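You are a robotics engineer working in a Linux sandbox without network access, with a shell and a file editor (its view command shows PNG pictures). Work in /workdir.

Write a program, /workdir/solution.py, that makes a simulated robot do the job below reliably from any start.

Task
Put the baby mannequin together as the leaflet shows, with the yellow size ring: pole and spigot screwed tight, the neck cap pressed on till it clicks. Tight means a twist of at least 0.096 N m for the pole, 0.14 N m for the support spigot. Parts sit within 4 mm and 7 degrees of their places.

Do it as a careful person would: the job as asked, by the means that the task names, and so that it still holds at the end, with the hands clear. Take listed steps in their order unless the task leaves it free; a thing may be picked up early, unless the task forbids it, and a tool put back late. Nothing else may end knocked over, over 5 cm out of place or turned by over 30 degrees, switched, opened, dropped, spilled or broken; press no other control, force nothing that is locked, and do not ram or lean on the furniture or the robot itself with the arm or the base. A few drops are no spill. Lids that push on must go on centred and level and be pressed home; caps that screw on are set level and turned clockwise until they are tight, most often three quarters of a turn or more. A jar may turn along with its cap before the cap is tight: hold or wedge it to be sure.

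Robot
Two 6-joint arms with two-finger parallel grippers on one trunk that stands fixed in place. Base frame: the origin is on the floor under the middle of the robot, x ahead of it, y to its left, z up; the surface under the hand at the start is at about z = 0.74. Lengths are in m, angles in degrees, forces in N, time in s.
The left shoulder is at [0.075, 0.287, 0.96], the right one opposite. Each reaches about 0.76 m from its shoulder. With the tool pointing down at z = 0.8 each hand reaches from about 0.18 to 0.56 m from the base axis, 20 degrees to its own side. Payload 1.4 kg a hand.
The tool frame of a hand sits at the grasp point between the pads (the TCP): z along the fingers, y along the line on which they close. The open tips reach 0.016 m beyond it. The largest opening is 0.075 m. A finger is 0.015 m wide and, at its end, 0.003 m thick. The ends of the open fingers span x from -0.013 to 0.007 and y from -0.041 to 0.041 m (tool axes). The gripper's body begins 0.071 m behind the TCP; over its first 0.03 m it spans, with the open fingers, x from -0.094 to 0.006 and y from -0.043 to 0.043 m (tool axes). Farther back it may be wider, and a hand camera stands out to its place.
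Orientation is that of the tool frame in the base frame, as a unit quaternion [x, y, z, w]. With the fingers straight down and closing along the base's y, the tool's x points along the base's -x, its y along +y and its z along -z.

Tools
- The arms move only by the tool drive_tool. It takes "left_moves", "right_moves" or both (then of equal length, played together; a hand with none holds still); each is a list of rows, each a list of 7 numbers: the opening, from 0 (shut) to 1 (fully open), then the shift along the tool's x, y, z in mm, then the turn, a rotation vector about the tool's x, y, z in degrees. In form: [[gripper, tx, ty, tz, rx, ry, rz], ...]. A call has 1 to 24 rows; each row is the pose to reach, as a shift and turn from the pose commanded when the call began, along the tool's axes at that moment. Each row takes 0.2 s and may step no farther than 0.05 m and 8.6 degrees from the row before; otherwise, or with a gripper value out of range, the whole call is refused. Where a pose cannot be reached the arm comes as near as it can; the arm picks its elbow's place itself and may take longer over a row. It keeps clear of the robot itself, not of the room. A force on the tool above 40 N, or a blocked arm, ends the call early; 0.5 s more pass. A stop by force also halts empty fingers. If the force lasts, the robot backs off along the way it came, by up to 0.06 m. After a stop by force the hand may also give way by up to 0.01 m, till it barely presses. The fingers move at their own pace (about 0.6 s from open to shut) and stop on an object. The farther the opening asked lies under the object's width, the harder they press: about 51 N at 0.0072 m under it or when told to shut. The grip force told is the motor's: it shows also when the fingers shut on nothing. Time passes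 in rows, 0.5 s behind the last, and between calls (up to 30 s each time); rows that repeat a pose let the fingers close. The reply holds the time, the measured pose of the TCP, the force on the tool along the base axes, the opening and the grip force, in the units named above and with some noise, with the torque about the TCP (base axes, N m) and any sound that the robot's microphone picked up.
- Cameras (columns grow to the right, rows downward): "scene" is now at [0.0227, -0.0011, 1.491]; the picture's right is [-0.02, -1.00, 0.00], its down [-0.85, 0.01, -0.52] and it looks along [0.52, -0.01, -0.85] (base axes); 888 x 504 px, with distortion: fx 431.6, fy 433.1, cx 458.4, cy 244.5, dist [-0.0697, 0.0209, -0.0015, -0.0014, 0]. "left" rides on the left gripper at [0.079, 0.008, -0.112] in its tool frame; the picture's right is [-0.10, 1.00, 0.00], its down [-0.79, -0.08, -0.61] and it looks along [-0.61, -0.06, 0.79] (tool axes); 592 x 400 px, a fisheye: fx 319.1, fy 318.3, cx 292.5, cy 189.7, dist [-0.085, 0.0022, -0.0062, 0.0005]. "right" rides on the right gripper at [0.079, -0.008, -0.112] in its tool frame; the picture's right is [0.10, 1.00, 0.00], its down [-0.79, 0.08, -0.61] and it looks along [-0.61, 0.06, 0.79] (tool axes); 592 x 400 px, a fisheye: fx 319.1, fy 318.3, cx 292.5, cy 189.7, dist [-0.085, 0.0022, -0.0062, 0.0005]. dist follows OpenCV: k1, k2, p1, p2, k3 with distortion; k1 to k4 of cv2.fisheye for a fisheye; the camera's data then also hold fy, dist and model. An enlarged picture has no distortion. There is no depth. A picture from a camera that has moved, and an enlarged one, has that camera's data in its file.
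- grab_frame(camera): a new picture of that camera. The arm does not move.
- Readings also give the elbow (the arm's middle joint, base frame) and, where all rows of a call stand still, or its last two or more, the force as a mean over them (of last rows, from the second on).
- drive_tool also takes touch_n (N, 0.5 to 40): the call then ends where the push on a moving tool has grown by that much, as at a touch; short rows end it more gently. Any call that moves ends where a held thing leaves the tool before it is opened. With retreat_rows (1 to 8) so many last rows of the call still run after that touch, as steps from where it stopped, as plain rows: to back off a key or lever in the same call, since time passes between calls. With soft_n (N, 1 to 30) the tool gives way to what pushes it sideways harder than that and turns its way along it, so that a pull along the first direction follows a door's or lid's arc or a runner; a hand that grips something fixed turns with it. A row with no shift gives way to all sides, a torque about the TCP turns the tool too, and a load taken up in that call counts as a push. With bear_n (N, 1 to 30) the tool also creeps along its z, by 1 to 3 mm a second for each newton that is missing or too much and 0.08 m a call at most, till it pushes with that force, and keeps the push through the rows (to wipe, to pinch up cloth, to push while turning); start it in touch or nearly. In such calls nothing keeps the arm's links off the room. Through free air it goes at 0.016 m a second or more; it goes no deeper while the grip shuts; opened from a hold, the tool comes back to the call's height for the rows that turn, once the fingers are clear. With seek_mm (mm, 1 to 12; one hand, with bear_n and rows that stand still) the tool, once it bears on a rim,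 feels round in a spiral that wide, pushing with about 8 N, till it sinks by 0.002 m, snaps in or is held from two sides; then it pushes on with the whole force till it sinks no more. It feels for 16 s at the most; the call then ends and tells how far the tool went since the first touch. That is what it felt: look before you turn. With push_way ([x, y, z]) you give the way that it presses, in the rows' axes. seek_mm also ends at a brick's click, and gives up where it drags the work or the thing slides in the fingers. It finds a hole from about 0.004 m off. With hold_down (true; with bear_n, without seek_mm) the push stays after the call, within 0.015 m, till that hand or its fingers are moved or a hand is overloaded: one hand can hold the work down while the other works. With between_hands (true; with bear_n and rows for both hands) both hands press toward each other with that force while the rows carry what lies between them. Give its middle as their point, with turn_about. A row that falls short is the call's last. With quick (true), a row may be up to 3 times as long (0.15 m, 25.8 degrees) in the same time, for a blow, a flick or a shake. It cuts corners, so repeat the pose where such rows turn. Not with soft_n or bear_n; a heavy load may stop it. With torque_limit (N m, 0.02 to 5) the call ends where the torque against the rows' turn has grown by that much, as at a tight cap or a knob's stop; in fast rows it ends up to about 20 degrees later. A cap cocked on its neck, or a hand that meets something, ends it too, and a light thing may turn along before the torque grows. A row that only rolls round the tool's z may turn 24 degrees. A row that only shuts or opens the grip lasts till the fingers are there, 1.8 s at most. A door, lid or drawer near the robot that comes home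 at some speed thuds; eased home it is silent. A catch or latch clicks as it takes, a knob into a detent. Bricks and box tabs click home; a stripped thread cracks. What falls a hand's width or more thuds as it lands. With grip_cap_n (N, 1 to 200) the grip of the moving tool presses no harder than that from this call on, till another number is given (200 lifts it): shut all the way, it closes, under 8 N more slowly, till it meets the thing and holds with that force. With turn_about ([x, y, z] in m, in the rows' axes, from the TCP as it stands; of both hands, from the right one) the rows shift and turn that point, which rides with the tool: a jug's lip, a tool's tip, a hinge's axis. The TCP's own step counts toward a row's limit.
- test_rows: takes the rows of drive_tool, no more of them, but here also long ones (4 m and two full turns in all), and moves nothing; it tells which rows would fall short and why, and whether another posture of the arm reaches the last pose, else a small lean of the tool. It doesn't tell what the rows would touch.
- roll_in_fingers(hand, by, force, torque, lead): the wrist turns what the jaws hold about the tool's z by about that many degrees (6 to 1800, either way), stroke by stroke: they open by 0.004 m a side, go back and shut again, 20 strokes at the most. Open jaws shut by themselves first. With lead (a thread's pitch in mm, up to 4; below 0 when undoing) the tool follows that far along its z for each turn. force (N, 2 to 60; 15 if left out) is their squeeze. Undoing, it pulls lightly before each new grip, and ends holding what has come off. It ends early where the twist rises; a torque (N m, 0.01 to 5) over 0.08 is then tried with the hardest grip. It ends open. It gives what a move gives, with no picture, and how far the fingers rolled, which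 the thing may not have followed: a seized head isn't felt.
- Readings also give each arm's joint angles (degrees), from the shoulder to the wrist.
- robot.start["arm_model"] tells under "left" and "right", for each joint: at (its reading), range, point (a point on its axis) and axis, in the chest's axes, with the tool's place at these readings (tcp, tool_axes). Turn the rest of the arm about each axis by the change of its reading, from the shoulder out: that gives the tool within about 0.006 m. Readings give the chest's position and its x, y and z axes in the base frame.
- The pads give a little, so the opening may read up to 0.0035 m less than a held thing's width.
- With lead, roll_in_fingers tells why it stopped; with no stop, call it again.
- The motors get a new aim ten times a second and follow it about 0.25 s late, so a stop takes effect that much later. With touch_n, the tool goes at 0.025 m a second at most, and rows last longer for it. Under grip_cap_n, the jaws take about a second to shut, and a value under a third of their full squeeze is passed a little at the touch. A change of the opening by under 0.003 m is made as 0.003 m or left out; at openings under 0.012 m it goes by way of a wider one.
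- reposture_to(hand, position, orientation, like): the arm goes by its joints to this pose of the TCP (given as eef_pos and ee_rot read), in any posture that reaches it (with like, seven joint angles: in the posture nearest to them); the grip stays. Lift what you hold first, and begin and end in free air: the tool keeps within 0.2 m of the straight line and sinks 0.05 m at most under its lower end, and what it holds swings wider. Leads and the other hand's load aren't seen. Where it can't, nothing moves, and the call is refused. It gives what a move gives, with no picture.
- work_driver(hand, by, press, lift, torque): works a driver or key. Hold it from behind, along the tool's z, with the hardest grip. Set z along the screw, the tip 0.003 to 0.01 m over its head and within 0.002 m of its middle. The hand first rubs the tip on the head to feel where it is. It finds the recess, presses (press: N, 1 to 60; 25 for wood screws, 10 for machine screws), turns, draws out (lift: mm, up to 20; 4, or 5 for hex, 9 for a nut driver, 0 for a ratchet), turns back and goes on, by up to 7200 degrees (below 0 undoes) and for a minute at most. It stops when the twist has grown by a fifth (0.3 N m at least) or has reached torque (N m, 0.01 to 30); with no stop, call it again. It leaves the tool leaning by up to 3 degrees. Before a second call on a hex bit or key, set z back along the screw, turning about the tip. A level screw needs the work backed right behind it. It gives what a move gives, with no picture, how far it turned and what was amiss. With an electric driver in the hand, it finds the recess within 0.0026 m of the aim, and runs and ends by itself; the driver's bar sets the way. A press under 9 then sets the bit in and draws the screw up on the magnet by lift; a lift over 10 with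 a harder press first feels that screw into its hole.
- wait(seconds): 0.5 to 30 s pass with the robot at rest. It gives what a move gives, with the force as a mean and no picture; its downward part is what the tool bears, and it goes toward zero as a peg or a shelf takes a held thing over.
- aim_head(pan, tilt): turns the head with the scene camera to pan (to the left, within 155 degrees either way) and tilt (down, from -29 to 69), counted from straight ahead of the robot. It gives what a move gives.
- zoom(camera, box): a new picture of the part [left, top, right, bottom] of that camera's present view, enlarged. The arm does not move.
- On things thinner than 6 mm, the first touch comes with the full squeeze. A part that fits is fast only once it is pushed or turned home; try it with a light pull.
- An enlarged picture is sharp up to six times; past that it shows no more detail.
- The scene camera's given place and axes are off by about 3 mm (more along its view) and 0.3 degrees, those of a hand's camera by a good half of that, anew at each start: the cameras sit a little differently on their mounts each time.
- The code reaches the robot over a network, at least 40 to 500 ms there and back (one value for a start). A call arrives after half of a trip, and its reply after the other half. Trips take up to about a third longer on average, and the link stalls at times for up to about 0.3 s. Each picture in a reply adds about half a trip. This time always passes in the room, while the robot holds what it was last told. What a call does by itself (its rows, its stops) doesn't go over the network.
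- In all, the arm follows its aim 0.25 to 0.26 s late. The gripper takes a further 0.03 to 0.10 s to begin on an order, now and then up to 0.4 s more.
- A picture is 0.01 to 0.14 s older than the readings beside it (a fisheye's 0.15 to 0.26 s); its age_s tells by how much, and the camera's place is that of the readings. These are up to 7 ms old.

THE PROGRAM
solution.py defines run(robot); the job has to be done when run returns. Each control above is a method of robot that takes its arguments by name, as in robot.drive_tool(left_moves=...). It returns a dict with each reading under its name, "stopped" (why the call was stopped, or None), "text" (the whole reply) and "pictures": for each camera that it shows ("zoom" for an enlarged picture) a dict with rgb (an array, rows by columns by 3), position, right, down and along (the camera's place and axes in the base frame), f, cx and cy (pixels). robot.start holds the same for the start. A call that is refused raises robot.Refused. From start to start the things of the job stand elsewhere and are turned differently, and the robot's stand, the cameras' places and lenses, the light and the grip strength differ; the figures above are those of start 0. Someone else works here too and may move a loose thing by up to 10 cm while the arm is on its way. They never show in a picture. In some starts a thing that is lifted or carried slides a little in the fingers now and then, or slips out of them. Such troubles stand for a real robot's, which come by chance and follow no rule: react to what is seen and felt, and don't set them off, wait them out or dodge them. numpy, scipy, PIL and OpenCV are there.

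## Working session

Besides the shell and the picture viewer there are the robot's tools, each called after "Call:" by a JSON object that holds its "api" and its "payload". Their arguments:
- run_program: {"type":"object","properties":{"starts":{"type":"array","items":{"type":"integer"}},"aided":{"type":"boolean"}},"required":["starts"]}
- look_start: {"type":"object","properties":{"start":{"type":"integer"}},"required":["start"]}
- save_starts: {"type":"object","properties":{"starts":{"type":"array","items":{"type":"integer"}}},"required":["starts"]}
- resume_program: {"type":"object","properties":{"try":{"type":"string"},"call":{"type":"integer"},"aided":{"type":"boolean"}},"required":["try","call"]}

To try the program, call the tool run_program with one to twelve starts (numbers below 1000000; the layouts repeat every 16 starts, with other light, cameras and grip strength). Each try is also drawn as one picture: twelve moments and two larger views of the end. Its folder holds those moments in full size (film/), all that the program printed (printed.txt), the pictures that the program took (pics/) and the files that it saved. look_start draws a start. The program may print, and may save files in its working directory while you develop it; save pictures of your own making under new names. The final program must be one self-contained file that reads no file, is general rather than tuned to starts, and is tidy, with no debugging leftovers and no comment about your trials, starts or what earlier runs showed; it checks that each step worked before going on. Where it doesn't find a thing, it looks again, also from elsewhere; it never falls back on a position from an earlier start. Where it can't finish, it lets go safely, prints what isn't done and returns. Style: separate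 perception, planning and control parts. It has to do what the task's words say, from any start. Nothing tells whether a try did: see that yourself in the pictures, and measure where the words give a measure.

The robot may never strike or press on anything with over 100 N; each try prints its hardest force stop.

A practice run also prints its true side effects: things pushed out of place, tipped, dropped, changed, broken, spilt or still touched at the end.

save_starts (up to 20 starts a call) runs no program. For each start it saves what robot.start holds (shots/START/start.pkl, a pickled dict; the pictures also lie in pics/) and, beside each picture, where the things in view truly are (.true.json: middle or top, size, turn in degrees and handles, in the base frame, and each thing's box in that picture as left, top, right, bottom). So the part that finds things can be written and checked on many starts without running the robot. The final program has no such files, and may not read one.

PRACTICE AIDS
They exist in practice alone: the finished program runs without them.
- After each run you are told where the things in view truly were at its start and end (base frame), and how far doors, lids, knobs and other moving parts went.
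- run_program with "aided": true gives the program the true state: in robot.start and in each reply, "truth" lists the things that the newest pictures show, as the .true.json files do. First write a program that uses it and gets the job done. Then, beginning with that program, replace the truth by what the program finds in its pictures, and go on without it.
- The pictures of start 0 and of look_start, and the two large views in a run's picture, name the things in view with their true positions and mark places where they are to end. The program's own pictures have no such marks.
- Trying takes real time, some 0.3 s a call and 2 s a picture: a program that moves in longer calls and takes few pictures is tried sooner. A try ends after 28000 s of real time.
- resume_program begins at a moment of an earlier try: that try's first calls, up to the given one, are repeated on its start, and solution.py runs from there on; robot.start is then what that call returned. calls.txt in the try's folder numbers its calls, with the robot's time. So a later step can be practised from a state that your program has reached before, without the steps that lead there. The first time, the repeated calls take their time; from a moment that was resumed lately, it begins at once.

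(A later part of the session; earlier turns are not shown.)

```bash
cd /workdir && cat src/47_cell.py src/53_joints.py
```

```text
# ======================================================================================
# Perception: keeping track of the hands and the things
# ======================================================================================

class Sighting:
    """A fit of some things, what is joined to them, and hands to some views. Only adopting it changes them."""

    def __init__(self, cell, views, sought, hands, reach, doubt=0, in_hand=np.inf):
        self.hands, self.loose = hands, [b for b in cell.things if any(b in cell.family(body) for body in sought)]
        marks = [b for b in cell.marks() if hands and b not in self.loose]
        self.priors = [hand.prior() for hand in hands]
        self.priors += [Prior(body, body.spread + doubt ** 2 * body.slack()) for body in self.loose]
        self.fit = Fit(views, self.loose + marks, self.priors, cell.things, reach, in_hand=in_hand)
        credits = {body: self.fit.credit(body) for body in [*sought, *[None] * bool(hands)]}
        self.credit = min(credits.values())
        self.denied = any(credit < (0.27 if body and cell.holder_of(body) else 0.4) for body, credit in credits.items())
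        report(cell, views, sought, hands, self, doubt)
        self.poses = [prior.frame.T for prior in self.priors]
        for prior in self.priors:
            prior.frame.T = prior.T

    def adopt(self, anyhow=False):
        """Moves the things to where the fit has them, unless the views deny that they are there."""
        if self.denied and not anyhow:
            return False
        for prior, T in zip(self.priors, self.poses):
            prior.frame.T = T
        for hand, prior in zip(self.hands, self.priors):
            hand.learn(prior, self.fit.spread_of(hand.tool))
        for body in self.loose:
            body.surface()
            body.spread = self.fit.spread_of(body) + body.slack() / 36
        return True


class Cell:
    """The robot, its cameras, and what is known about the things before it."""

    WORKPLACE = np.array(list(itertools.product((0.24, 0.85), (-0.58, 0.7), (TABLE_Z, 0.88))))
    LARGE = ("hip", "waist", "chest", "foot", "holder", "board")
    SMALL = ("arm", "arm", "neck", "cap", "yellow", "blue", "cover", "spigot", "pole")

    def __init__(self, robot):
        self.robot = robot
        self.hands = [Hand(name, robot.start) for name in HANDS]
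        self.things = []
        self.head = self.table = None
        self.clicks = 0
        self.lenses = {name: View(picture) for name, picture in robot.start["pictures"].items()}

    def call(self, control, **arguments):
        try:
            reply = getattr(self.robot, control)(**arguments)
        except self.robot.Refused as refusal:
            raise Trouble(f"{control} was refused: {refusal}") from refusal
        for hand in self.hands:
            hand.read(reply)
        self.clicks += "click" in reply["text"] or "snap" in reply["text"]
        return reply

    def named(self, name):
        return [body for body in self.things if body.name == name]

    def mounted(self, name):
        return [body for body in self.named(name) if body.chain()[-1] in self.named("foot")]

    def family(self, body):
        return [b for b in self.things if b.chain()[-1] is body.chain()[-1]]

    def missing(self):
        return list((Counter(self.LARGE + self.SMALL) - Counter(b.name for b in self.things)).elements())

    def forget(self, body):
        self.things = [b for b in self.things if b is not body]
        for hand in self.hands:
            hand.load = None if hand.load is body else hand.load

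    def other(self, hand):
        return self.hands[1 - self.hands.index(hand)]

    def holder_of(self, body):
        return next((hand for hand in self.hands if hand.tool in body.chain()), None)

    def marks(self):
        """The things that stand firm at well-known places."""
        return [b for b in self.things if b.name not in LYING + ("leaflet",) and not self.holder_of(b)]

    def view(self, hand=None, point=None, span=None):
        """A picture by a hand's camera or the head's; enlarged if a point and its span are given."""
        camera = hand.name if hand else "scene"
        lens = self.lenses[camera]
        lens.T, lens.parent = (hand.mount, hand.tool) if hand else (np.eye(4), self.head)
        if point is None:
            picture = self.robot.grab_frame(camera=camera)["pictures"][camera]
        else:
            half = np.clip(span / 2 * lens.f[0] / norm(point - lens.eye()), 42, 150)
            half = half * (np.ones(2) if hand else lens.size / lens.size[1])
            middle = np.clip(lens.project(point), half, lens.size - half)
            frame = np.r_[middle - half, middle + half].astype(int).tolist()
            picture = self.robot.zoom(camera=camera, box=frame)["pictures"]["zoom"]
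        view = View(picture, lens.T, lens.parent)
        view.screens = [body for h in self.hands for body in h.bodies()
                        if not (h is hand and (body is h.camera or body.name == "link"))]
        return view

    def views_of(self, body, hand):
        return [self.view(hand), self.view(None, body.middle(), 2.5 * body.shape.radius + 0.05)]

    def overview(self, f=1400.0):
        """A sharp view of the whole workplace by the head's camera."""
        view = self.view()
        pixels = view.project(self.WORKPLACE)
        size = (0.93 * view.size * view.f[0] / f).astype(int)
        low, high = np.maximum(pixels.min(0), 0), np.minimum(pixels.max(0), view.size) - size
        corners = [np.linspace(a, b, int((b - a) / (0.85 * n)) + 2).astype(int) for a, b, n in zip(low, high, size)]
        boxes = [np.r_[corner, corner + size].tolist() for corner in itertools.product(*corners)]
        view.sharpen(self.WORKPLACE, [self.robot.zoom(camera="scene", box=b)["pictures"]["zoom"] for b in boxes], f)
        return view

    def survey(self):
        """Maps the table, finds the things on it, and from their sizes how the head's camera sits."""
        self.head = Frame(View.told(self.robot.grab_frame(camera="scene")["pictures"]["scene"]))
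        plain, view = self.view(), self.overview()
        self.table = Table(plain)
        search = Search([plain], self.table, [])
        search.gather(["leaflet"], 0.3)
        search = Search([view], self.table, search.known)
        search.gather(self.LARGE, 0.35)
        self.things = search.known
        marks = self.marks()
        for body in marks:
            body.loosen((10, 10, 0.05), (0.02, 0.02, 3))
        priors = [Prior(self.head, np.r_[4 * MM, 4 * MM, 8 * MM, np.full(3, 0.35 * DEG)])]
        Fit([view], marks, priors + [Prior(b, b.spread) for b in marks], self.things, 4 * MM)
        for body in marks:
            body.spread = body.slack() / 16
        self.table.mark_clutter(Evidence(view, self.table, self.things))
        self.seek([view])
        return view.freeze()

    def seek(self, views):
        """Finds those of the missing things that the views show; gives the spots where the rest may lie."""
        search = Search(views, self.table, self.things)
        search.gather(self.missing())
        note("  seek", len(views), [truth(self, b) for b in search.known[len(self.things):]])
        self.things = search.known
        return self.table.hideouts(search)

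    def sight(self, views, sought, hands, reach):
        """Fits the things near their places, and where that is not convincing, farther off too."""
        near = Sighting(self, views, sought, hands, reach)
        if near.credit >= 0.45:
            return near
        wide = Sighting(self, views, sought, hands, reach + 9 * MM, 3)
        return wide if wide.credit > near.credit + 0.04 else near

    def observe(self, views, sought, hands=(), reach=5 * MM):
        """Takes in what the views show of some things and hands; changes nothing if the things are not there."""
        return self.sight(views, sought, hands, reach).adopt()

    def confirm(self, views, sought, hands=(), reach=5 * MM):
        if not self.observe(views, sought, hands, reach):
            raise Trouble(f"the {' or the '.join(body.name for body in sought)} is not where it was")

    def align(self, views, body, host, places, hand):
        """Tells whether the views show a part in one of these poses on a host, or just above or below it."""
        root, before = host.chain()[-1], (body.parent, body.T, body.spread)
        free, bound = self.sight(views, [body, root], [hand], 5 * MM), []
        for T in places:
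            body.parent, body.T = host, T
            body.spread = 2 * body.slack() + body.leeway((0, 0, 3), (0, 0, 1))
            bound.append(Sighting(self, views, [body, root], [hand], 4 * MM))
        best = max(bound, key=lambda sighting: sighting.fit.credit(body))
        note("  align", free.fit.credit(body), [sighting.fit.credit(body) for sighting in bound])
        if best.fit.credit(body) > max(0.8 * free.fit.credit(body), 0.27):
            return best.adopt(True)
        body.parent, body.T, body.spread = before
        free.adopt()
        return False

    def strays(self, view):
        """The things on the table that a view does not show at their places."""
        return [body for body in self.things if body.parent is None and body.name != "leaflet"
                and not self.observe([view], [body], reach=4 * MM)]

    def fallen(self, view):
        """Takes off the mannequin each part that a view shows on the table instead of on it."""
        for body in [b for b in self.things if isinstance(b.parent, Body)]:
            if body in self.things and Sighting(self, [view], [body], (), 4 * MM).denied:
                others = [b for b in self.things if body not in b.chain()]
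                if not Search([view], self.table, self.things).gather([body.name], 0.6):
                    self.things = others

    def trace(self, root, views):
        """Follows a thing that carries others to where it has been shoved."""
        family, before = self.family(root), root.T
        search = Search(views, self.table, [b for b in self.things if b not in family])
        moves = poses(np.eye(3), np.mgrid[-0.14:0.14:0.007, -0.14:0.14:0.007, 0:1].reshape(3, -1).T)
        worth = sum(search.weigh(b.shape, moves @ b.world())[0] * b.shape.areas.sum() for b in family)
        root.T = moves[worth.argmax()] @ before
        root.unsettle(3)
        if not self.observe(views, [root], reach=10 * MM):
            root.T = before

    def reconsider(self, body, views):
        """Searches anew for a thing whose outline misleads; tells whether it lies much otherwise than thought."""
        search, T = Search(views, self.table, [b for b in self.things if b is not body]), body.world()
        guesses = [T, T @ turn(EX * np.pi, body.shape.centre)] + search.guesses(body.name, True)
        offers = [search.judge(body.name, guess, True) for guess in guesses]
        worth, sure, _, best = max(offers, key=lambda offer: offer[0])
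        axes = (0, 2) if body.name in SYMMETRY else (2,)
        same = [offer[0] for offer in offers if norm(offer[3].middle() - body.middle()) < 4 * MM
                and all(angle(offer[3].T[:3, k], T[:3, k]) < 12 * DEG for k in axes)]
        note("  reconsider", [round(o[0], 2) for o in offers], sure, same, truth(self, body), truth(self, best))
        if sure > 0.5 and worth > 1.12 * max(same, default=0):
            body.T, body.spread = best.T, best.spread
            return True
        return False

    def locate(self, hand):
        """Finds where a hand truly is from its camera's view of the things, and gives that view."""
        view, marks, prior = self.view(hand), self.marks(), hand.prior()
        Fit([view], marks, [prior], self.things, float(np.clip(2.5 * hand.doubt(), 4 * MM, 40 * MM)), 60)
        fit = Fit([view], marks, [prior], self.things, 3 * MM, 100)
        share, amount = fit.support()
        note("  locate", hand.name, share, amount, prior.miss() * 1e3)
        if share < 0.55 or amount < 60:
            hand.tool.T = prior.T
        else:
            hand.learn(prior, fit.spread_of(hand.tool))
        return view.freeze()

    def find_mount(self, hand):
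        """Finds how the camera sits on the hand from its view of the fingers."""
        view = self.view(hand)
        view.screens = [hand.palm]
        fit = Fit([view], hand.fingers, [Prior(view, np.repeat([1.7 * MM, 0.17 * DEG], 3))], (), 6 * MM, 200)
        if fit.support()[0] > 0.55:
            hand.mount = view.T
        return fit.support()[0] > 0.55

# ======================================================================================
# Planning: how the parts go together
# ======================================================================================

class Joint:
    """A part goes straight down onto its host: heights in mm, in the host's frame.

    mouth is where the two first meet, lip the height of that spot on the part, seat the height
    of the part's origin when it is home, and bite how deep it must be to count as entered.
    """

    def __init__(self, host, mouth, seat, bite, within, lip=0.0, ways=0, force=4.0, aside=0.0, hook=(0, 0)):
        self.host, self.ways, self.force = host, ways, force
        self.tilt, self.offset = hook[0] * DEG, hook[1] * MM
        self.bite, self.within = bite * MM, within * MM
        self.lip = np.array([0, 0, lip]) * MM
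        self.seat = shift(np.array([aside, 0, seat]) * MM)
        self.travel = (mouth - seat - lip) * MM
        self.rise = self.travel + (lip + 20) * MM


JOINTS = {
    "cover": Joint("foot", 22, 10, 4, 0.5, hook=(9, 1.8)),
    "pole": Joint("foot", 33, 27, 3, 0.4, force=2.5),
    "yellow": Joint("pole", 55, 0, 4, 0.5, force=2.5, hook=(10, 1.8)),
    "spigot": Joint("pole", 66, 60, 3, 0.4, force=2.5),
    "hip": Joint("spigot", 54, -20, 7, 0.8, lip=40),
    "waist": Joint("hip", 134.3, 110.3, 7, 0.8, ways=2),
    "chest": Joint("waist", 94.3, 70.3, 7, 0.8, ways=2),
    "arm": Joint("chest", 85, 54, 7, 0.3, ways=2, aside=76.3, force=6, hook=(-7, 2.0)),
    "neck": Joint("chest", 137, 115.3, 6.5, 0.7),
    "cap": Joint("neck", 43, 34, 2.5, 0.4),
}
ORDER = tuple(JOINTS)
# For the screwed parts: the twist that counts as tight (N m), and the height at which they are turned.
THREADS = {"pole": (0.096, 42 * MM), "spigot": (0.14, 13 * MM)}
PITCH, TURNS = 1.25 * MM, 4


def seats(name, host):
    """The poses in which a part is home on its host; the hip is to face the robot."""
    T = host.world() @ (spins(2) if name == "arm" else spins(1)) @ JOINTS[name].seat
    return poses(rot(UP * np.pi / 2), T[:, :3, 3]) if name == "hip" else T
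```

```bash
cd /workdir && cat src/65_insert.py src/70_skills.py
```

```text
class Insertion:
    """Brings the part in a hand down onto its host, till it has this pose in the host's frame."""
    HOVER = 7 * MM

    def __init__(self, drive, room, host, seat):
        self.cell, self.hand, self.drive, self.room = drive.cell, drive.hand, drive, room
        self.body, self.host, self.joint = self.hand.load, host, JOINTS[self.hand.load.name]
        self.seat, self.clicks = seat, self.cell.clicks
        self.inward = unit((self.hand.base() - host.world())[:3, 3] * (1, 1, 0))
        self.side = self.across = None
        self.arrange()

    def arrange(self):
        """Keeps a round part's spin as it is, and chooses the side from which to draw the part to the mouth."""
        sides = spins(8)[:, :3, :3] @ self.inward
        if not self.joint.ways:
            turned = inv(self.host.world()) @ self.body.world()
            self.seat = pose(rot(swing(turned[:3, 2], UP)) @ turned[:3, :3], self.seat[:3, 3])
        elif self.joint.tilt:
            sides = [way * unit((self.host.world() @ self.seat)[:3, 1] * (1, 1, 0)) for way in (1, -1)]
        self.take_side(max(sides, key=self.take_side))

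    def take_side(self, side):
        """Gives how well this side suits the arm: best is that of its shoulder."""
        self.side, self.across = side, np.cross(UP, side)
        actual = self.hand.rough(np.array([self.tool(UP * k * self.HOVER, self.joint.tilt) for k in (2, -1)]))
        margin = self.hand.margin(actual).min()
        gap = self.room.gap(actual, tool_balls(self.hand.width)).min() if np.isfinite(actual).all() else 0
        return min(margin / DEG, 4) + min(gap / MM, 4) + side @ self.inward

    def lip(self):
        return apply(self.body.T, self.joint.lip)

    def mouth(self):
        return apply(self.host.world() @ self.seat, self.joint.lip) + UP * self.joint.travel

    def gap(self):
        return apply(self.hand.tool.T, self.lip()) - self.mouth()

    def entered(self):
        return self.gap()[2] < -self.joint.bite

    def left_to_go(self):
        return self.gap()[2] + self.joint.travel

    def tool(self, gap, tilt=0.0):
        """The tool's pose with the part's lip so far from the mouth, dipping on the chosen side."""
        R = rot(self.across * tilt) @ (self.host.world() @ self.seat)[:3, :3]
        return pose(R, self.mouth() + gap) @ shift(-self.joint.lip) @ inv(self.body.T)

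    def views(self, from_head):
        cell, body, hand = self.cell, self.body, self.hand
        point, limb = apply(body.world(), self.joint.lip), body.name == "arm"
        views = [cell.view(hand), cell.view(hand, point, 0.1 if limb else max(0.08, 2 * body.shape.radius))]
        if from_head or limb or body.shape.radius > 0.085:
            views.append(cell.view(None, point, 0.1 if limb else 2 * body.shape.radius + 0.06))
        return views

    def look(self, reach=2.5 * MM, from_head=False):
        self.cell.confirm(self.views(from_head), [self.body, self.host.chain()[-1]], [self.hand], reach)

    def unsettle(self):
        """A touch may have moved the part in the fingers, and its host."""
        for body in [self.body, *self.cell.family(self.host)]:
            body.unsettle()

    def hover(self, aim):
        """Holds the part over its mouth, so that lowering it by the shoulder lands it at the aim."""
        drive, joint = self.drive, self.joint
        drive.reach(self.tool(aim + UP * max(self.gap()[2], 0.02), joint.tilt), self.lip(), 6 * MM, 0.006)
        J = self.hand.jacobian(self.lip())[:3, 1]
        for _ in range(3):
            if not 0 < self.gap()[2] < 2 * self.HOVER or norm(drive.landing(self.lip(), self.mouth() + aim)[1]) > 6 * MM:
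                drive.reach(self.tool(aim + J / J[2] * self.HOVER, joint.tilt), self.lip(), 3 * MM, 0.005)
            self.look()
            gaps(self, "hover")
            if norm(drive.landing(self.lip(), self.mouth() + aim)[1]) < 1.4 * joint.within:
                break
            drive.steer(self.lip(), self.mouth() + aim, joint.within)
        return norm(drive.landing(self.lip(), self.mouth() + aim)[1]) < 2 * MM + joint.within

    def hook(self):
        """Draws the tilted part over the rim till it catches and sinks."""
        for pull in (1.5, 2.5, 3.5, 4.5):
            gap = self.gap()
            if self.entered() or gap @ self.side < -2.5 * MM:
                break
            path = [self.tool(gap - self.side * 2.5 * MM - UP * 1.5 * MM, self.joint.tilt)]
            self.drive.push(self.lip(), -pull * self.side - 1.5 * UP, path, 0.5 * MM, 2 * self.across)
            gaps(self, "drawn")

    def stir(self):
        for way in (self.across, self.side):
            if not self.entered() and norm(self.gap()[:2]) < 5 * MM:
                self.drive.push(self.lip(), -2 * UP, [self.tool(self.gap() - UP * 4 * MM)], 0.4 * MM, 3 * way)
                gaps(self, "stirred")

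    def enter(self, aside):
        joint = self.joint
        aim = self.side * joint.offset + aside
        if not self.hover(aim):
            return False
        self.drive.lower(self.lip(), self.mouth() + aim, min(joint.bite, 4 * MM) if joint.tilt else joint.bite, 3.0)
        gaps(self, "lowered")
        if joint.tilt:
            self.hook()
        if not joint.tilt or joint.ways:
            self.stir()
        return self.entered()

    def slide(self):
        """Lowers the part to its seat in short steps, and rocks it where it sticks."""
        joint, aside, sticks = self.joint, self.gap() * (0.5, 0.5, 0), 0
        axes = itertools.cycle((self.side, self.across, UP))
        while sticks < 4:
            depth = self.gap()[2]
            path = [self.tool(aside + UP * max(depth - (6 if sticks else 10) * MM, -joint.travel - 2 * MM))]
            if sticks:
                self.drive.push(self.lip(), -joint.force * (sticks + 1) / 4 * UP, path, 0.5 * MM, rock=0.35 * next(axes))
            else:
                self.drive.push(self.lip(), -0.5 * UP, path, 2.5 * MM)
            gaps(self, f"slid {sticks}")
            if self.left_to_go() < (MM if joint.tilt and joint.ways else 2.5 * MM):
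                break
            sticks = 0 if self.gap()[2] < depth - 3 * MM else sticks + 1

    def in_line(self):
        """Looks whether the part is on its host, and how deep."""
        self.drive.relax()
        self.unsettle()
        place = shift(UP * max(self.left_to_go(), 0)) @ self.seat
        seen = self.cell.align(self.views(True), self.body, self.host, [place], self.hand)
        self.body.join(self.hand.tool)
        gaps(self, f"seen {seen}")
        return seen or self.entered() and norm(self.gap()[:2]) < 2 * MM

    def settle(self):
        """Rights the part and takes it down; tells whether it may be let go."""
        joint, gap = self.joint, self.gap()
        if joint.tilt:
            path = [self.tool(gap * (1, 1, 0) + UP * max(gap[2] - 3 * MM, -joint.travel))]
            self.drive.push(self.lip(), -0.5 * UP, path, 2.5 * MM)
        for _ in range(3):
            self.slide()
            if self.body.name == "cap":
                return norm(self.gap()[:2]) < 4 * MM and self.press()
            if not self.in_line():
                return False
            if self.left_to_go() < 2.5 * MM or self.body.name == "yellow" and self.gap()[2] < -0.012:
                return True
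        return self.left_to_go() < 3.5 * MM

    def press(self):
        """Presses harder and harder till there is a click."""
        for force in (7, 10, 13, 16, 19, 22, 26, 30):
            if self.cell.clicks == self.clicks:
                with contextlib.suppress(Stopped):
                    self.drive.push(self.lip(), -force * UP)
                gaps(self, f"pressed {force}")
        self.drive.push(self.lip(), -UP)
        self.drive.relax()
        return self.cell.clicks > self.clicks

    def withdraw(self):
        """Lifts the part off its host, in short steps."""
        for _ in range(8):
            if self.hand.load and self.gap()[2] < self.HOVER:
                self.drive.glide(UP * min(0.016 - self.gap()[2], 0.016), 0.004, free=False)

    def run(self):
        try:
            for aside in (0, 0.8, -0.8, 0):
                self.unsettle()
                self.look(5 * MM, True)
                self.arrange()
                if self.enter(self.across * aside * MM) and self.settle():
                    return
                self.withdraw()
        except Trouble:
            self.withdraw()
            raise
        raise Trouble(f"the {self.body.name} does not go on")


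class Screwing:
    """Turns a part that stands on its thread, stroke by stroke, till it is tight."""
    OPENING, BEARING = 0.044, 4.0

    def __init__(self, drive, body, first, last):
        self.cell, self.hand, self.drive, self.body = drive.cell, drive.hand, drive, body
        self.first, self.last, self.foot = first, last, body.chain()[-1]
        self.needed, height = THREADS[body.name]
        self.level = apply(body.world(), UP * height)[2] - 2 * MM

    def tool(self, azimuth, rise=0.0):
        return pose(leaning(azimuth, 0), (*self.foot.world()[:2, 3], self.level + rise))

    def azimuth(self):
        middle = (self.first + self.last) / 2
        return middle + wrap(yaw_of(self.hand.tool.T) + np.pi - middle)

    def twist(self, by):
        """Turns the tool clockwise about the thread, bearing down meanwhile; gives the torque it meets."""
        hand, drive, T = self.hand, self.drive, self.hand.tool.T
        angles = np.linspace(0, -by, int(by / (7 * DEG)) + 2)
        postures = np.array([hand.solve(turn(UP * a, self.foot.world()[:3, 3]) @ T) for a in angles])
        bearing = [hand.linkage.jacobian(q)[2] * -self.BEARING / drive.STIFFNESS for q in postures[1:]]
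        aims = drive.led(postures)[0] + bearing
        return drive.command([*aims, aims[-1]])[hand.name + "_torque"][2]

    def take(self):
        """Shuts the fingers on the part at the stroke's beginning."""
        hand, drive = self.hand, self.drive
        self.foot.unsettle(0.5)
        self.cell.confirm([self.cell.view(hand)], [self.foot], [hand], 3 * MM)
        drive.reach(self.tool(self.first), within=4 * MM)
        drive.trim(self.tool(self.first, hand.tool.T[2, 3] - self.level), within=1.5 * MM, tries=3)
        drive.set_grip(0, grip_cap_n=200)
        if hand.width < 0.012:
            raise Trouble(f"the {self.body.name} is not between the fingers")

    def run(self):
        drive, torques, turned, tight = self.drive, [], 0.0, False
        while turned < (TURNS + 2.5) * 2 * np.pi and not tight:
            self.take()
            count = int((self.first - self.last) / (50 * DEG)) + 1
            for left in range(count, 0, -1):
                before = self.azimuth()
                torques.append(self.twist((before - self.last) / left))
                turned += before - self.azimuth()
                tight = len(torques) > 8 and min(torques[-3:]) > np.median(torques[:-3]) + self.needed + 0.02
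                if tight:
                    break
            note("  stroke", turned / 2 / np.pi, np.array(torques[-(count - left + 1):]), self.hand.width / MM, self.hand.squeeze, truth(self.cell, self.body), truth(self.cell, self.foot))
            drive.relax()
            drive.set_grip(self.OPENING)
            if not tight:
                drive.follow([self.hand.solve(self.tool(a)) for a in np.linspace(self.azimuth(), self.first, 20)], 0.04)
        drive.glide(UP * 0.025)
        return tight


# ======================================================================================
# Control: handling the parts
# ======================================================================================

class Handling:
    """Takes, carries, passes and sets down parts."""
    PARKED = np.array([-62, 4, 96, 78, 90, 0]) * DEG

    def __init__(self, cell, planner):
        self.cell, self.planner = cell, planner
        self.drives = {hand: Drive(cell, hand) for hand in cell.hands}

    def travel_to(self, hand, actual):
        drive = self.drives[hand]
        way = Route(self.planner.room(hand), actual, drive.grip * OPEN).find()
        drive.follow([hand.reading(q) for q in way], 0.028 if hand.load else 0.04)

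    def travel(self, hand, T):
        self.travel_to(hand, hand.solve(T) + hand.bias(hand.solve(T)))

    def parked(self, hand):
        return np.abs(hand.q - self.PARKED).max() < 8 * DEG

    def park(self, *hands):
        for hand in hands:
            if not self.parked(hand):
                self.travel_to(hand, self.PARKED + hand.bias(self.PARKED))

    def retreat(self, hand, move, free=True):
        """Moves a hand straight out, this way as far as there is room for that."""
        self.drives[hand].glide(self.planner.room(hand).way_out(move, hand.width), free=free)

    def back_off(self, hand, by=Grasps.BACKS[-1]):
        self.retreat(hand, hand.tool.T[:3, 2] * -by)

    def lift(self, hand):
        """Takes a load straight up off its host, or else up from where it lies."""
        height = self.planner.lift(hand.load)
        if height:
            self.drives[hand].glide(UP * height, 0.005, free=False)
        else:
            self.retreat(hand, UP * 0.04, free=False)

    def look_at_load(self, hand):
        hand.load.unsettle()
        self.cell.confirm(self.cell.views_of(hand.load, hand), [hand.load], [hand])

    def grip(self, hold, body):
        """Shuts the fingers on a part, which then moves with them."""
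        hand, drive = hold.hand, self.drives[hold.hand]
        T = body.world() @ hold.T
        drive.trim(T, within=1.2 * MM)
        note("  trimmed", twist(inv(T) @ hand.tool.T) * 1e3)
        drive.set_grip(0, grip_cap_n=200)
        note("  width", hand.width / MM, hold.width / MM, hand.squeeze)
        if not -8 * MM < hand.width - hold.width < 4 * MM:
            drive.set_grip(hold.width + 2 * Grasps.SPARE)
            self.back_off(hand)
            raise Trouble(f"the fingers have missed the {body.name}")
        body.join(hand.tool)
        body.T = shift(-EY * apply(body.T, hold.T[:3, 3])[1]) @ body.T
        hand.load = body

    def pick(self, hold, body):
        """Takes a part and lifts it, unless a close look shows it to lie much otherwise than was thought."""
        cell, hand, drive = self.cell, hold.hand, self.drives[hold.hand]
        expected = body.world() @ hold.T
        self.park(cell.other(hand))
        self.planner.tried.append((hand, expected))
        drive.grip = self.planner.opening(hold, body) / OPEN
        self.travel(hand, expected @ shift(UP * -Grasps.BACKS[-1]))
        body.unsettle(0.5)
        views = cell.views_of(body, hand)
        if body.name in LYING:
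            cell.observe(views, [], [hand])
            if cell.reconsider(body, views + [cell.view(hand, body.middle(), 3 * body.shape.radius)]):
                return
        cell.confirm(views, [body], [hand])
        if norm((body.world() @ hold.T - expected)[:3, 3]) > 8 * MM:
            return
        drive.line(body.world() @ hold.T @ shift(UP * -0.02))
        cell.confirm(cell.views_of(body, hand), [body], [hand], 3 * MM)
        drive.line(body.world() @ hold.T)
        self.grip(hold, body)
        self.lift(hand)
        self.look_at_load(hand)

    def release(self, hand, parent=None):
        body = hand.load
        opening = self.planner.opening(Hold(hand, inv(body.T), hand.width + 2 * MM), body)
        body.join(parent)
        hand.load = None
        self.drives[hand].set_grip(opening)
        self.back_off(hand)

    def lower_to_table(self, hand, goal):
        """Sets the load down from just above this pose, and lets it go."""
        body, drive = hand.load, self.drives[hand]
        drive.reach(shift(UP * 5 * MM) @ goal @ inv(body.T), within=4 * MM)
        for _ in range(3):
            down = UP * (TABLE_Z - 2 * MM - body.lowest())
            drive.push(apply(body.T, body.shape.centre), -1.5 * UP, [shift(down) @ hand.tool.T])
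            if body.lowest() < TABLE_Z + 1.5 * MM:
                break
        drive.relax()
        note("  put down", twist(inv(goal) @ body.world()) * 1e3)
        self.release(hand)
        if body.name not in LYING and body.T[2, 2] > np.cos(15 * DEG):
            body.T = pose(rot(swing(body.T[:3, 2], UP)) @ body.T[:3, :3], (*body.T[:2, 3], TABLE_Z))
        body.spread = 2 * body.slack()

    def put_down(self, hand, goal):
        body = hand.load
        self.travel(hand, shift(UP * 0.04) @ goal @ inv(body.T))
        self.look_at_load(hand)
        self.lower_to_table(hand, goal)
        self.cell.confirm(self.cell.views_of(body, hand), [body], [hand], 7 * MM)

    def hand_over(self, hold, body):
        cell, taker, giver = self.cell, hold.hand, self.cell.other(hold.hand)
        place = self.planner.meeting(Hold(giver, inv(body.T), giver.width), hold, self.planner.rooms([body]))
        self.park(taker)
        self.travel(giver, place @ inv(body.T))
        self.look_at_load(giver)
        self.drives[taker].grip = 1.0
        self.travel(taker, body.world() @ hold.T @ shift(UP * -0.06))
        for back in (0.025, 0):
            cell.confirm([cell.view(giver), *cell.views_of(body, taker)], [body], cell.hands)
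            self.drives[taker].line(body.world() @ hold.T @ shift(UP * -back))
        self.grip(hold, body)
        giver.load = None
        self.drives[giver].set_grip(OPEN)
        self.back_off(giver, 0.06)
        self.park(giver)
        self.look_at_load(taker)

    def shove(self, nudge, body):
        """Pushes a part along the table with shut fingers, or presses on a ring and draws it."""
        cell, hand, drive = self.cell, nudge.hand, self.drives[nudge.hand]
        self.park(cell.other(hand))
        drive.grip, start = 0.0, shift(UP * 6 * MM * nudge.on_top - body.middle()) @ nudge.tool
        self.travel(hand, shift(body.middle()) @ start @ shift(UP * -Grasps.BACKS[-1]))
        for back in (0.015, 0):
            cell.confirm(cell.views_of(body, hand), [body], [hand])
            drive.line(shift(body.middle()) @ start @ shift(UP * -back))
        start = shift(body.middle()) @ start
        drive.trim(start, Nudge.TIP, 2 * MM, 5)
        if nudge.on_top:
            drive.push(Nudge.TIP, -2 * UP, [shift(UP * -8 * MM) @ start])
        for t in np.linspace(0, 1, int(norm(nudge.move) / 0.03) + 2)[1:]:
            T = shift(nudge.move * t) @ start
            if nudge.on_top:
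                drive.push(Nudge.TIP, -2.5 * UP, [shift(UP * (hand.tool.T - T)[2, 3]) @ T], 3 * MM)
            else:
                drive.line(T, 0.005, free=False)
        body.T = shift(nudge.move - unit(nudge.move) * 6 * MM) @ body.T
        drive.glide(UP * 0.012 - hand.tool.T[:3, 2] * 0.012, free=False)
        self.back_off(hand, 0.03)
        body.unsettle(3)
        cell.confirm(cell.views_of(body, hand), [body], [hand], 10 * MM)

    def fetch(self, body, goals, rise=0.04, exact=True, depth=0):
        """Gets a part into a hand that can take it to one of the goal poses; gives that hand and pose."""
        cell, planner = self.cell, self.planner
        for _ in range(14):
            hand = cell.holder_of(body)
            hindrance = None if hand or depth > 1 else planner.hindrance(body)
            if hindrance:
                self.set_aside(hindrance, body.middle(), depth + 1)
                continue
            plan = planner.plan(body, goals, rise, exact)
            planned(cell, body, plan)
            if plan.goal is None:
                nudge = None if hand else planner.nudge(body)
                if nudge is None:
                    break
                self.shove(nudge, body)
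            elif not hand:
                self.pick(plan.holds[0], body)
            elif len(plan.holds) > 1:
                self.hand_over(plan.holds[1], body)
            elif plan.final:
                return hand, plan.goal
            else:
                self.put_down(hand, plan.goal)
        raise Trouble(f"found no way to handle the {body.name}")

    def set_aside(self, body, away=None, depth=0):
        """Moves a part to a free place where it can be taken well when it is its turn."""
        note("set aside", body.name)
        places, rooms = self.planner.free_places(body, 6, away), self.planner.later_rooms(body)
        handy = [T for T in places if self.planner.effort(body, rooms, T) < 2.5]
        self.put_down(*self.fetch(body, handy or places, exact=False, depth=depth))

    def unload(self, hand):
        """Sets down whatever a hand holds, even if it is not sure how that sits in the fingers."""
        body = hand.load
        body.unsettle(2)
        self.cell.observe(self.cell.views_of(body, hand), [body], [hand], 8 * MM)
        if self.planner.lift(body) > 0.01 or body.lowest() < TABLE_Z + 0.01:
            self.lift(hand)
        goal = self.planner.landing_place(hand)
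        self.travel(hand, shift(UP * 0.04) @ goal @ inv(body.T))
        self.lower_to_table(hand, goal)

    def recover(self, hand):
        """Leaves a hand empty and parked."""
        drive = self.drives[hand]
        drive.relax()
        if hand.load:
            self.unload(hand)
        else:
            if hand.width > 4 * MM and drive.grip == 0:
                drive.set_grip(hand.width + Grasps.SPARE)
            if self.planner.room(hand).gap(hand.actual(), tool_balls(hand.width)) < 0.015:
                self.back_off(hand)
        self.park(hand)
```

```bash
cd /workdir && cat src/80_job.py dev/harness.py dev/build.sh
```

```text
# ======================================================================================
# The job
# ======================================================================================

class Assembly:
    STEPS = (("cover", 1), ("pole", 1), ("yellow", 1), ("spigot", 1), ("hip", 1), ("waist", 1), ("chest", 1),
             ("arm", 1), ("arm", 2), ("neck", 1), ("cap", 1))
    LOOKOUTS = np.array([(10, 9, 91, 80, 94, -65), (26, 12, 82, 62, 76, -31), (17, 10, 89, 79, 90, 2),
                         (15, 23, 67, 80, 95, 34)]) * DEG
    TRIES = 10

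    def __init__(self, robot):
        self.cell = Cell(robot)
        self.planner = Planner(self.cell)
        self.handling = Handling(self.cell, self.planner)
        self.tight = []

    def survey(self):
        """Finds the things from the head, then from both hands, which also shows how the arms truly stand."""
        cell, handling = self.cell, self.handling
        for drive in handling.drives.values():
            drive.follow([handling.PARKED])
        cell.call("aim_head", pan=8, tilt=56)
        views = [cell.survey()]
        for hand in cell.hands:
            mounted = False
            for q in self.LOOKOUTS:
                handling.travel_to(hand, q + hand.bias(q))
                mounted = mounted or cell.find_mount(hand)
                views.append(cell.locate(hand))
            handling.park(hand)
        cell.things = [body for body in cell.things if body.name not in LYING]
        self.explore(views, ORDER + ("foot",))

    def explore(self, views, names):
        """Looks for what is missing, from more and more sides, till all things of these names are found."""
        cell, handling = self.cell, self.handling
        for _ in range(7):
            hideouts = cell.seek(views)
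            if not len(hideouts) or not set(names) & set(cell.missing()):
                break
            hand, posture = self.planner.vantage(hideouts, views)
            handling.park(cell.other(hand))
            handling.travel_to(hand, posture)
            views.append(cell.locate(hand))
        handling.park(*cell.hands)

    def review(self, name):
        """Makes sure where the things are, and above all those of this name."""
        cell = self.cell
        self.handling.park(*cell.hands)
        if cell.strays(cell.overview(800.0)) or set(ORDER) & set(cell.missing()):
            view = cell.overview().freeze()
            for body in cell.strays(view):
                note("stray", truth(cell, body))
                if len(cell.family(body)) > 1:
                    cell.trace(body, [view])
                else:
                    cell.forget(body)
            cell.fallen(view)
            self.explore([view], (name, "foot"))
        if not cell.named("foot"):
            raise Trouble("the foot is not to be seen")

    def place_foot(self):
        foot = self.cell.named("foot")[0]
        place = self.planner.foot_place(foot)
        if place is not None and not self.planner.tried:
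            self.handling.put_down(*self.handling.fetch(foot, [place], exact=False))

    def clear_the_way(self):
        """Moves the parts that would be hard to take once the mannequin has grown."""
        planner = self.planner
        for body in [b for b in self.cell.things if b.name in ORDER[ORDER.index("hip") + 1:]]:
            later = planner.effort(body, planner.later_rooms(body))
            if later > planner.HARD and planner.effort(body, planner.rooms([body])) < later - 2:
                self.handling.set_aside(body)

    def mount(self, name):
        cell, handling, joint = self.cell, self.handling, JOINTS[name]
        host = cell.mounted(joint.host)[0]
        body, goals = self.planner.next_part(name)
        before = host.world()
        hand, goal = handling.fetch(body, goals, joint.rise)
        self.planner.tried.append((hand, goal @ inv(body.T)))
        handling.travel(hand, shift(UP * joint.rise) @ goal @ inv(body.T))
        insertion = Insertion(handling.drives[hand], self.planner.room(hand), host, inv(before) @ goal)
        insertion.run()
        handling.release(hand, host)
        self.check_seat(body, insertion.seat, hand)

    def check_seat(self, body, seat, hand):
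        """Takes a part for loose again if it is seen not to be home."""
        cell, host, height = self.cell, body.parent, body.T[2, 3] - seat[2, 3]
        body.T = seat.copy()
        for member in cell.family(body):
            member.unsettle()
        body.loosen(2, 2.5)
        places = [seat] + [shift(UP * height) @ seat] * bool(height > 4 * MM)
        in_line = cell.align(cell.views_of(body, hand), body, host, places, hand)
        off, askew = norm(apply(body.T - seat, body.shape.centre)), angle(body.T[:3, 2], UP)
        note("  seat", in_line, off / MM, askew / DEG, truth(cell, body), truth(cell, host))
        if body.name != "cap" and (body.T[2, 3] - seat[2, 3] > 3.5 * MM if in_line else off > 5 * MM or askew > 7 * DEG):
            body.join(None)
            raise Trouble(f"the {body.name} is not home")
        body.T, body.spread = seat, body.slack()

    def screw(self, body):
        cell, handling = self.cell, self.handling
        hand, first, last = self.planner.strokes(body, apply(body.world(), UP * (THREADS[body.name][1] - 2 * MM)))
        note("screw", hand.name, first / DEG, last / DEG)
        screwing = Screwing(handling.drives[hand], body, first, last)
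        handling.park(cell.other(hand))
        handling.drives[hand].grip = screwing.OPENING / OPEN
        handling.travel(hand, screwing.tool(first, 0.05))
        cell.confirm([cell.view(hand), cell.view(hand, body.middle(), 0.1)], [body], [hand], 4 * MM)
        if not screwing.run():
            raise Trouble(f"the {body.name} does not get tight")
        body.T = pose(rot(UP * yaw_of(body.T)), JOINTS[body.name].seat[:3, 3] - UP * TURNS * PITCH)
        self.tight.append(body)

    def undone(self):
        return [(name, count) for name, count in self.STEPS if len(self.cell.mounted(name)) < count
                or name in THREADS and self.cell.mounted(name)[0] not in self.tight]

    def do(self, name, count):
        self.review(name)
        if len(self.cell.mounted(name)) < count:
            if name == "cover":
                self.place_foot()
            if name == "hip":
                self.clear_the_way()
            self.mount(name)
        if name in THREADS:
            self.screw(self.cell.mounted(name)[0])
        self.planner.tried.clear()

    def run(self):
        self.survey()
        tries = Counter()
        while self.undone() and tries[self.undone()[0]] < self.TRIES:
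            step = self.undone()[0]
            tries[step] += 1
            stage(self, step)
            try:
                self.do(*step)
            except Trouble as trouble:
                print(f"The {step[0]}: {trouble}.")
                stage(self, "trouble")
                self.recover()
            if not self.undone():
                self.recover()
                self.cell.fallen(self.cell.overview())

    def recover(self):
        """Leaves both hands empty and parked, the empty ones first."""
        for hand in sorted(self.cell.hands, key=lambda hand: hand.load is not None) * 3:
            try:
                if hand.load or not self.handling.parked(hand):
                    self.handling.recover(hand)
            except Trouble as trouble:
                print(f"While letting go: {trouble}.")


def run(robot):
    assembly = Assembly(robot)
    try:
        assembly.run()
    except Trouble as trouble:
        print(f"Cannot go on: {trouble}.")
    left = [name for name, _ in assembly.undone()]
    print("Not done: " + ", ".join(left) + "." if left else "The mannequin is put together.")

# ---------------------------------------------------------------- dev harness
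import pickle, os, time, sys, traceback
from PIL import Image
np.set_printoptions(precision=2, suppress=True, linewidth=170)
NAMES={'mannequin foot':'foot','cover ring':'cover','yellow size ring':'yellow','hip piece':'hip','waist piece':'waist','chest piece':'chest','neck piece':'neck','mannequin arm':'arm','pole':'pole','support spigot':'spigot','neck cap':'cap','peg board':'board','arm holder':'holder','blue size ring':'blue'}
_out=open('out.txt','w');_print=print;START=int(os.getcwd().split('start')[-1]) if 'start' in os.getcwd() else -1
def _r(x): return round(float(x),2) if isinstance(x,(float,np.floating)) else type(x)(_r(y) for y in x) if isinstance(x,(list,tuple)) else x
def note(*a): _print(*[_r(x) for x in a],file=_out,flush=True)
def print(*a):
    note('PRINT',*a)
    if a[0].startswith(('Not done','The mannequin is','Cannot')): _print(*a)
class Spy:
    def __init__(s,robot): s.r=robot;s.start=robot.start;s.Refused=robot.Refused;s.n=0;s.troubles=0;s.log=[];s.truth=robot.start.get('truth');s.last=robot.start;s.spent={};s.t0=time.time();s.time=0
    def __getattr__(s,k):
        def f(**a):
            t=time.time();r=getattr(s.r,k)(**a);s.n+=1;s.last=r;u=s.spent.setdefault(k,[0,0]);u[0]+=1;u[1]+=time.time()-t;s.time=r.get('time',s.time)
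            if r.get('truth') and r.get('pictures'): s.truth=r['truth']+[t for t in s.truth or [] if t['name'] not in [u['name'] for u in r['truth']]]
            s.log.append((s.n,k,a,{x:y for x,y in r.items() if x not in('pictures','truth')}));return r
        return f
_vi=View.__init__
def _keep(self,picture,*a): _vi(self,picture,*a);self.rgb=picture['rgb']
View.__init__=_keep
def rgb_of(v):
    w,b,g=cv2.split(v.tones)[:3];m=b-g/3;return (np.exp(cv2.merge([m+w/2,m+g,m-w/2]))-10).clip(0,255).astype(np.uint8)
def draw(view,fit=None,bodies=()):
    big=view.rgb.shape[:2]!=view.tones.shape[:2];img=rgb_of(view) if big else view.rgb.copy()
    es=[e for e in fit.edges if e.view is view] if fit else [Edges(view,b,list(bodies),.002,300) for b in bodies]
    for e in es:
        if not e.count: continue
        P=view.project(apply(e.body.world(),e.local));fo=e.found if fit else np.ones(len(P))
        for p,f in zip(P,fo): cv2.circle(img,tuple(int(x) for x in p*16),14,(0,255,0) if f>.4 else (255,0,0),-1,cv2.LINE_AA,4)
    return img
def sheet(name,imgs):
    im=Image.new('RGB',(sum(i.shape[1] for i in imgs),max(i.shape[0] for i in imgs)));x=0
    for i in imgs: im.paste(Image.fromarray(i),(x,0));x+=i.shape[1]
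    im.save(name+'.jpg',quality=85)
def truth(cell,b):
    ts=[t for t in cell.robot.truth or [] if NAMES.get(t['name'])==b.name]
    if not ts: return f'<{b.name} {np.round(b.middle()*1e3).astype(int)} t{np.degrees(angle(b.world()[:3,2],UP)):.0f}>'
    t=min(ts,key=lambda t:norm(t['centre']-b.middle()))
    return f"<{b.name} {np.round(np.array(t['centre'])*1e3).astype(int)} y{t['yaw']:.0f} t{t['tilt']} err {np.round((b.middle()-t['centre'])/MM,1)} t{np.degrees(angle(b.world()[:3,2],UP)):.0f}>"
def mark(body,*a): body.marks=a
def report(cell,views,sought,hands,sg,scale):
    bad,priors,fit=sg.denied,sg.priors,sg.fit
    if hands or bad or scale:
        moved={id(p.frame):p.miss() for p in priors}
        note(f'    @{cell.robot.n} look{"*" if scale else ""}{" DENIED" if bad else ""} all {fit.support()[0]:.2f}',*[f'{h.name[0]}{norm(moved[id(h.tool)][:3])/MM:.1f}' for h in hands],
             *[f"{b.name} {[round(float(fit.support(b,v)[0]),2) for v in views]} n{fit.support(b)[1]:.0f} d{norm(moved[id(b)][:3])/MM:.1f}/{norm(moved[id(b)][3:])/DEG:.1f} {truth(cell,b)}" for b in sought])
        sheet(f'{cell.robot.n:04d}_{"_".join(b.name for b in sought)}{"_wide" if scale else ""}',[draw(v,fit) for v in views])
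def heard(r):
    s=' | '.join(l for l in r['text'].split('\n') if not any(l.startswith(k) for k in("stops so far","left_","right_",'chest','head','time','truth','left joints','right joints')))[:400]
    if s.strip(): note('    HEARD',s)
def gaps(ins,what):
    g=ins.gap()/MM;note(f'  @{ins.cell.robot.n} {what}',np.array([g@ins.side,g@ins.across,g[2]]),f'of {ins.joint.travel/MM:.0f}',ins.hand.force)
def planned(cell,body,plan):
    note(f'plan {body.name} @{cell.robot.n} cpu{time.process_time():.0f}',plan.cost,[f'{h.hand.name[0]} w{h.width/MM:.0f} t{np.degrees(angle((body.world()@h.T)[:3,2],-UP)):.0f}' for h in plan.holds],plan.final,plan.goal is not None and (plan.goal[:3,3]/MM).astype(int))
def save_state(job,name):
    c=job.cell;fr={id(h.tool):h.name for h in c.hands};fr.update({id(b):i for i,b in enumerate(c.things)})
    d=dict(n=c.robot.n,head=c.head.T,things=[(b.name,b.T,b.spread,fr.get(id(b.parent)),b in job.tight) for b in c.things],table={k:v for k,v in vars(c.table).items() if k!='points'},tried=[(h.name,T) for h,T in job.planner.tried],
      hands=[({k:getattr(h,k) for k in('errors','covariance','lash','mount','q','width')},fr.get(id(h.load)),{k:v for k,v in vars(job.handling.drives[h]).items() if k not in('cell','hand')}) for h in c.hands])
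    pickle.dump(d,open(name+'.pkl','wb'))
def stage(job,step):
    r=job.cell.robot;name=step if isinstance(step,str) else f'{step[0]}{step[1]}'
    if name=='trouble': note(*traceback.format_exc().split('\n')[-12:-1:2])
    note(f'===== {name} @{r.n} sim {r.time:.0f} real {time.time()-r.t0:.0f} cpu {time.process_time():.0f}');save_state(job,f'state_{r.n:04d}_{name}')
    r.troubles+=name=='trouble'
    if r.troubles>MAX_TROUBLES or time.time()-r.t0>MAX_MINUTES*60: raise Enough()
class Enough(Exception): pass
MAX_TROUBLES,MAX_MINUTES=5,65
def restore(job,d,now=None):
    c=job.cell;c.head=Frame(d['head']);c.things=[Body(n,SHAPES[n],T) for n,T,*_ in d['things']];c.table=t=Table.__new__(Table);vars(t).update(d['table'])
    t.points=np.dstack([np.moveaxis(np.indices(t.SIZE),0,-1)*t.CELL+t.CORNER,np.full(t.SIZE,TABLE_Z)])
    fr={h.name:h.tool for h in c.hands};fr.update(dict(enumerate(c.things)))
    for b,(_,_,sp,par,tight) in zip(c.things,d['things']): b.spread=sp;b.parent=fr.get(par);job.tight+=[b]*tight
    job.planner.tried=[(c.hands[HANDS.index(n)],T) for n,T in d['tried']]
    for h,(v,load,dr) in zip(c.hands,d['hands']):
        vars(h).update(v);h.load=fr.get(load);vars(job.handling.drives[h]).update(dr);h._place()
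        if now: h.read(now)
def finish(r):
    pickle.dump(r.log,open('log.pkl','wb'));import resource
    note('END sim',r.time,'real',round(time.time()-r.t0),'cpu',round(time.process_time()),'MB',resource.getrusage(0).ru_maxrss//1024,{k:(n,round(t)) for k,(n,t) in r.spent.items()})
_run=run;RESUME=None
def run(robot):
    spy=Spy(robot)
    if RESUME:
        d=pickle.load(open(RESUME,'rb'));now=spy.start;spy.start=pickle.load(open(os.path.dirname(RESUME)+'/start.pkl','rb'));spy.n=d['n'];Assembly.survey=lambda job: restore(job,d,now)
    pickle.dump(spy.start,open('start.pkl','wb'))
    try: _run(spy)
    except Enough: note('ABORTED');_print('ABORTED')
    except Exception as e: note(traceback.format_exc());_print('CRASH',repr(e))
    finally: finish(spy)
#!/bin/bash
# dev/build.sh [experiment.py]: solution.py = src + harness (+ experiment);  dev/build.sh final: src without the dev lines
cd /workdir
if [ "$1" = final ]; then cat src/*.py | grep -v -E '^\s*(note|report|mark|heard|gaps|planned|stage)\(' > solution.py
else cat src/*.py dev/harness.py $1 > solution.py; fi
python -c "import ast;ast.parse(open('solution.py').read())"
```

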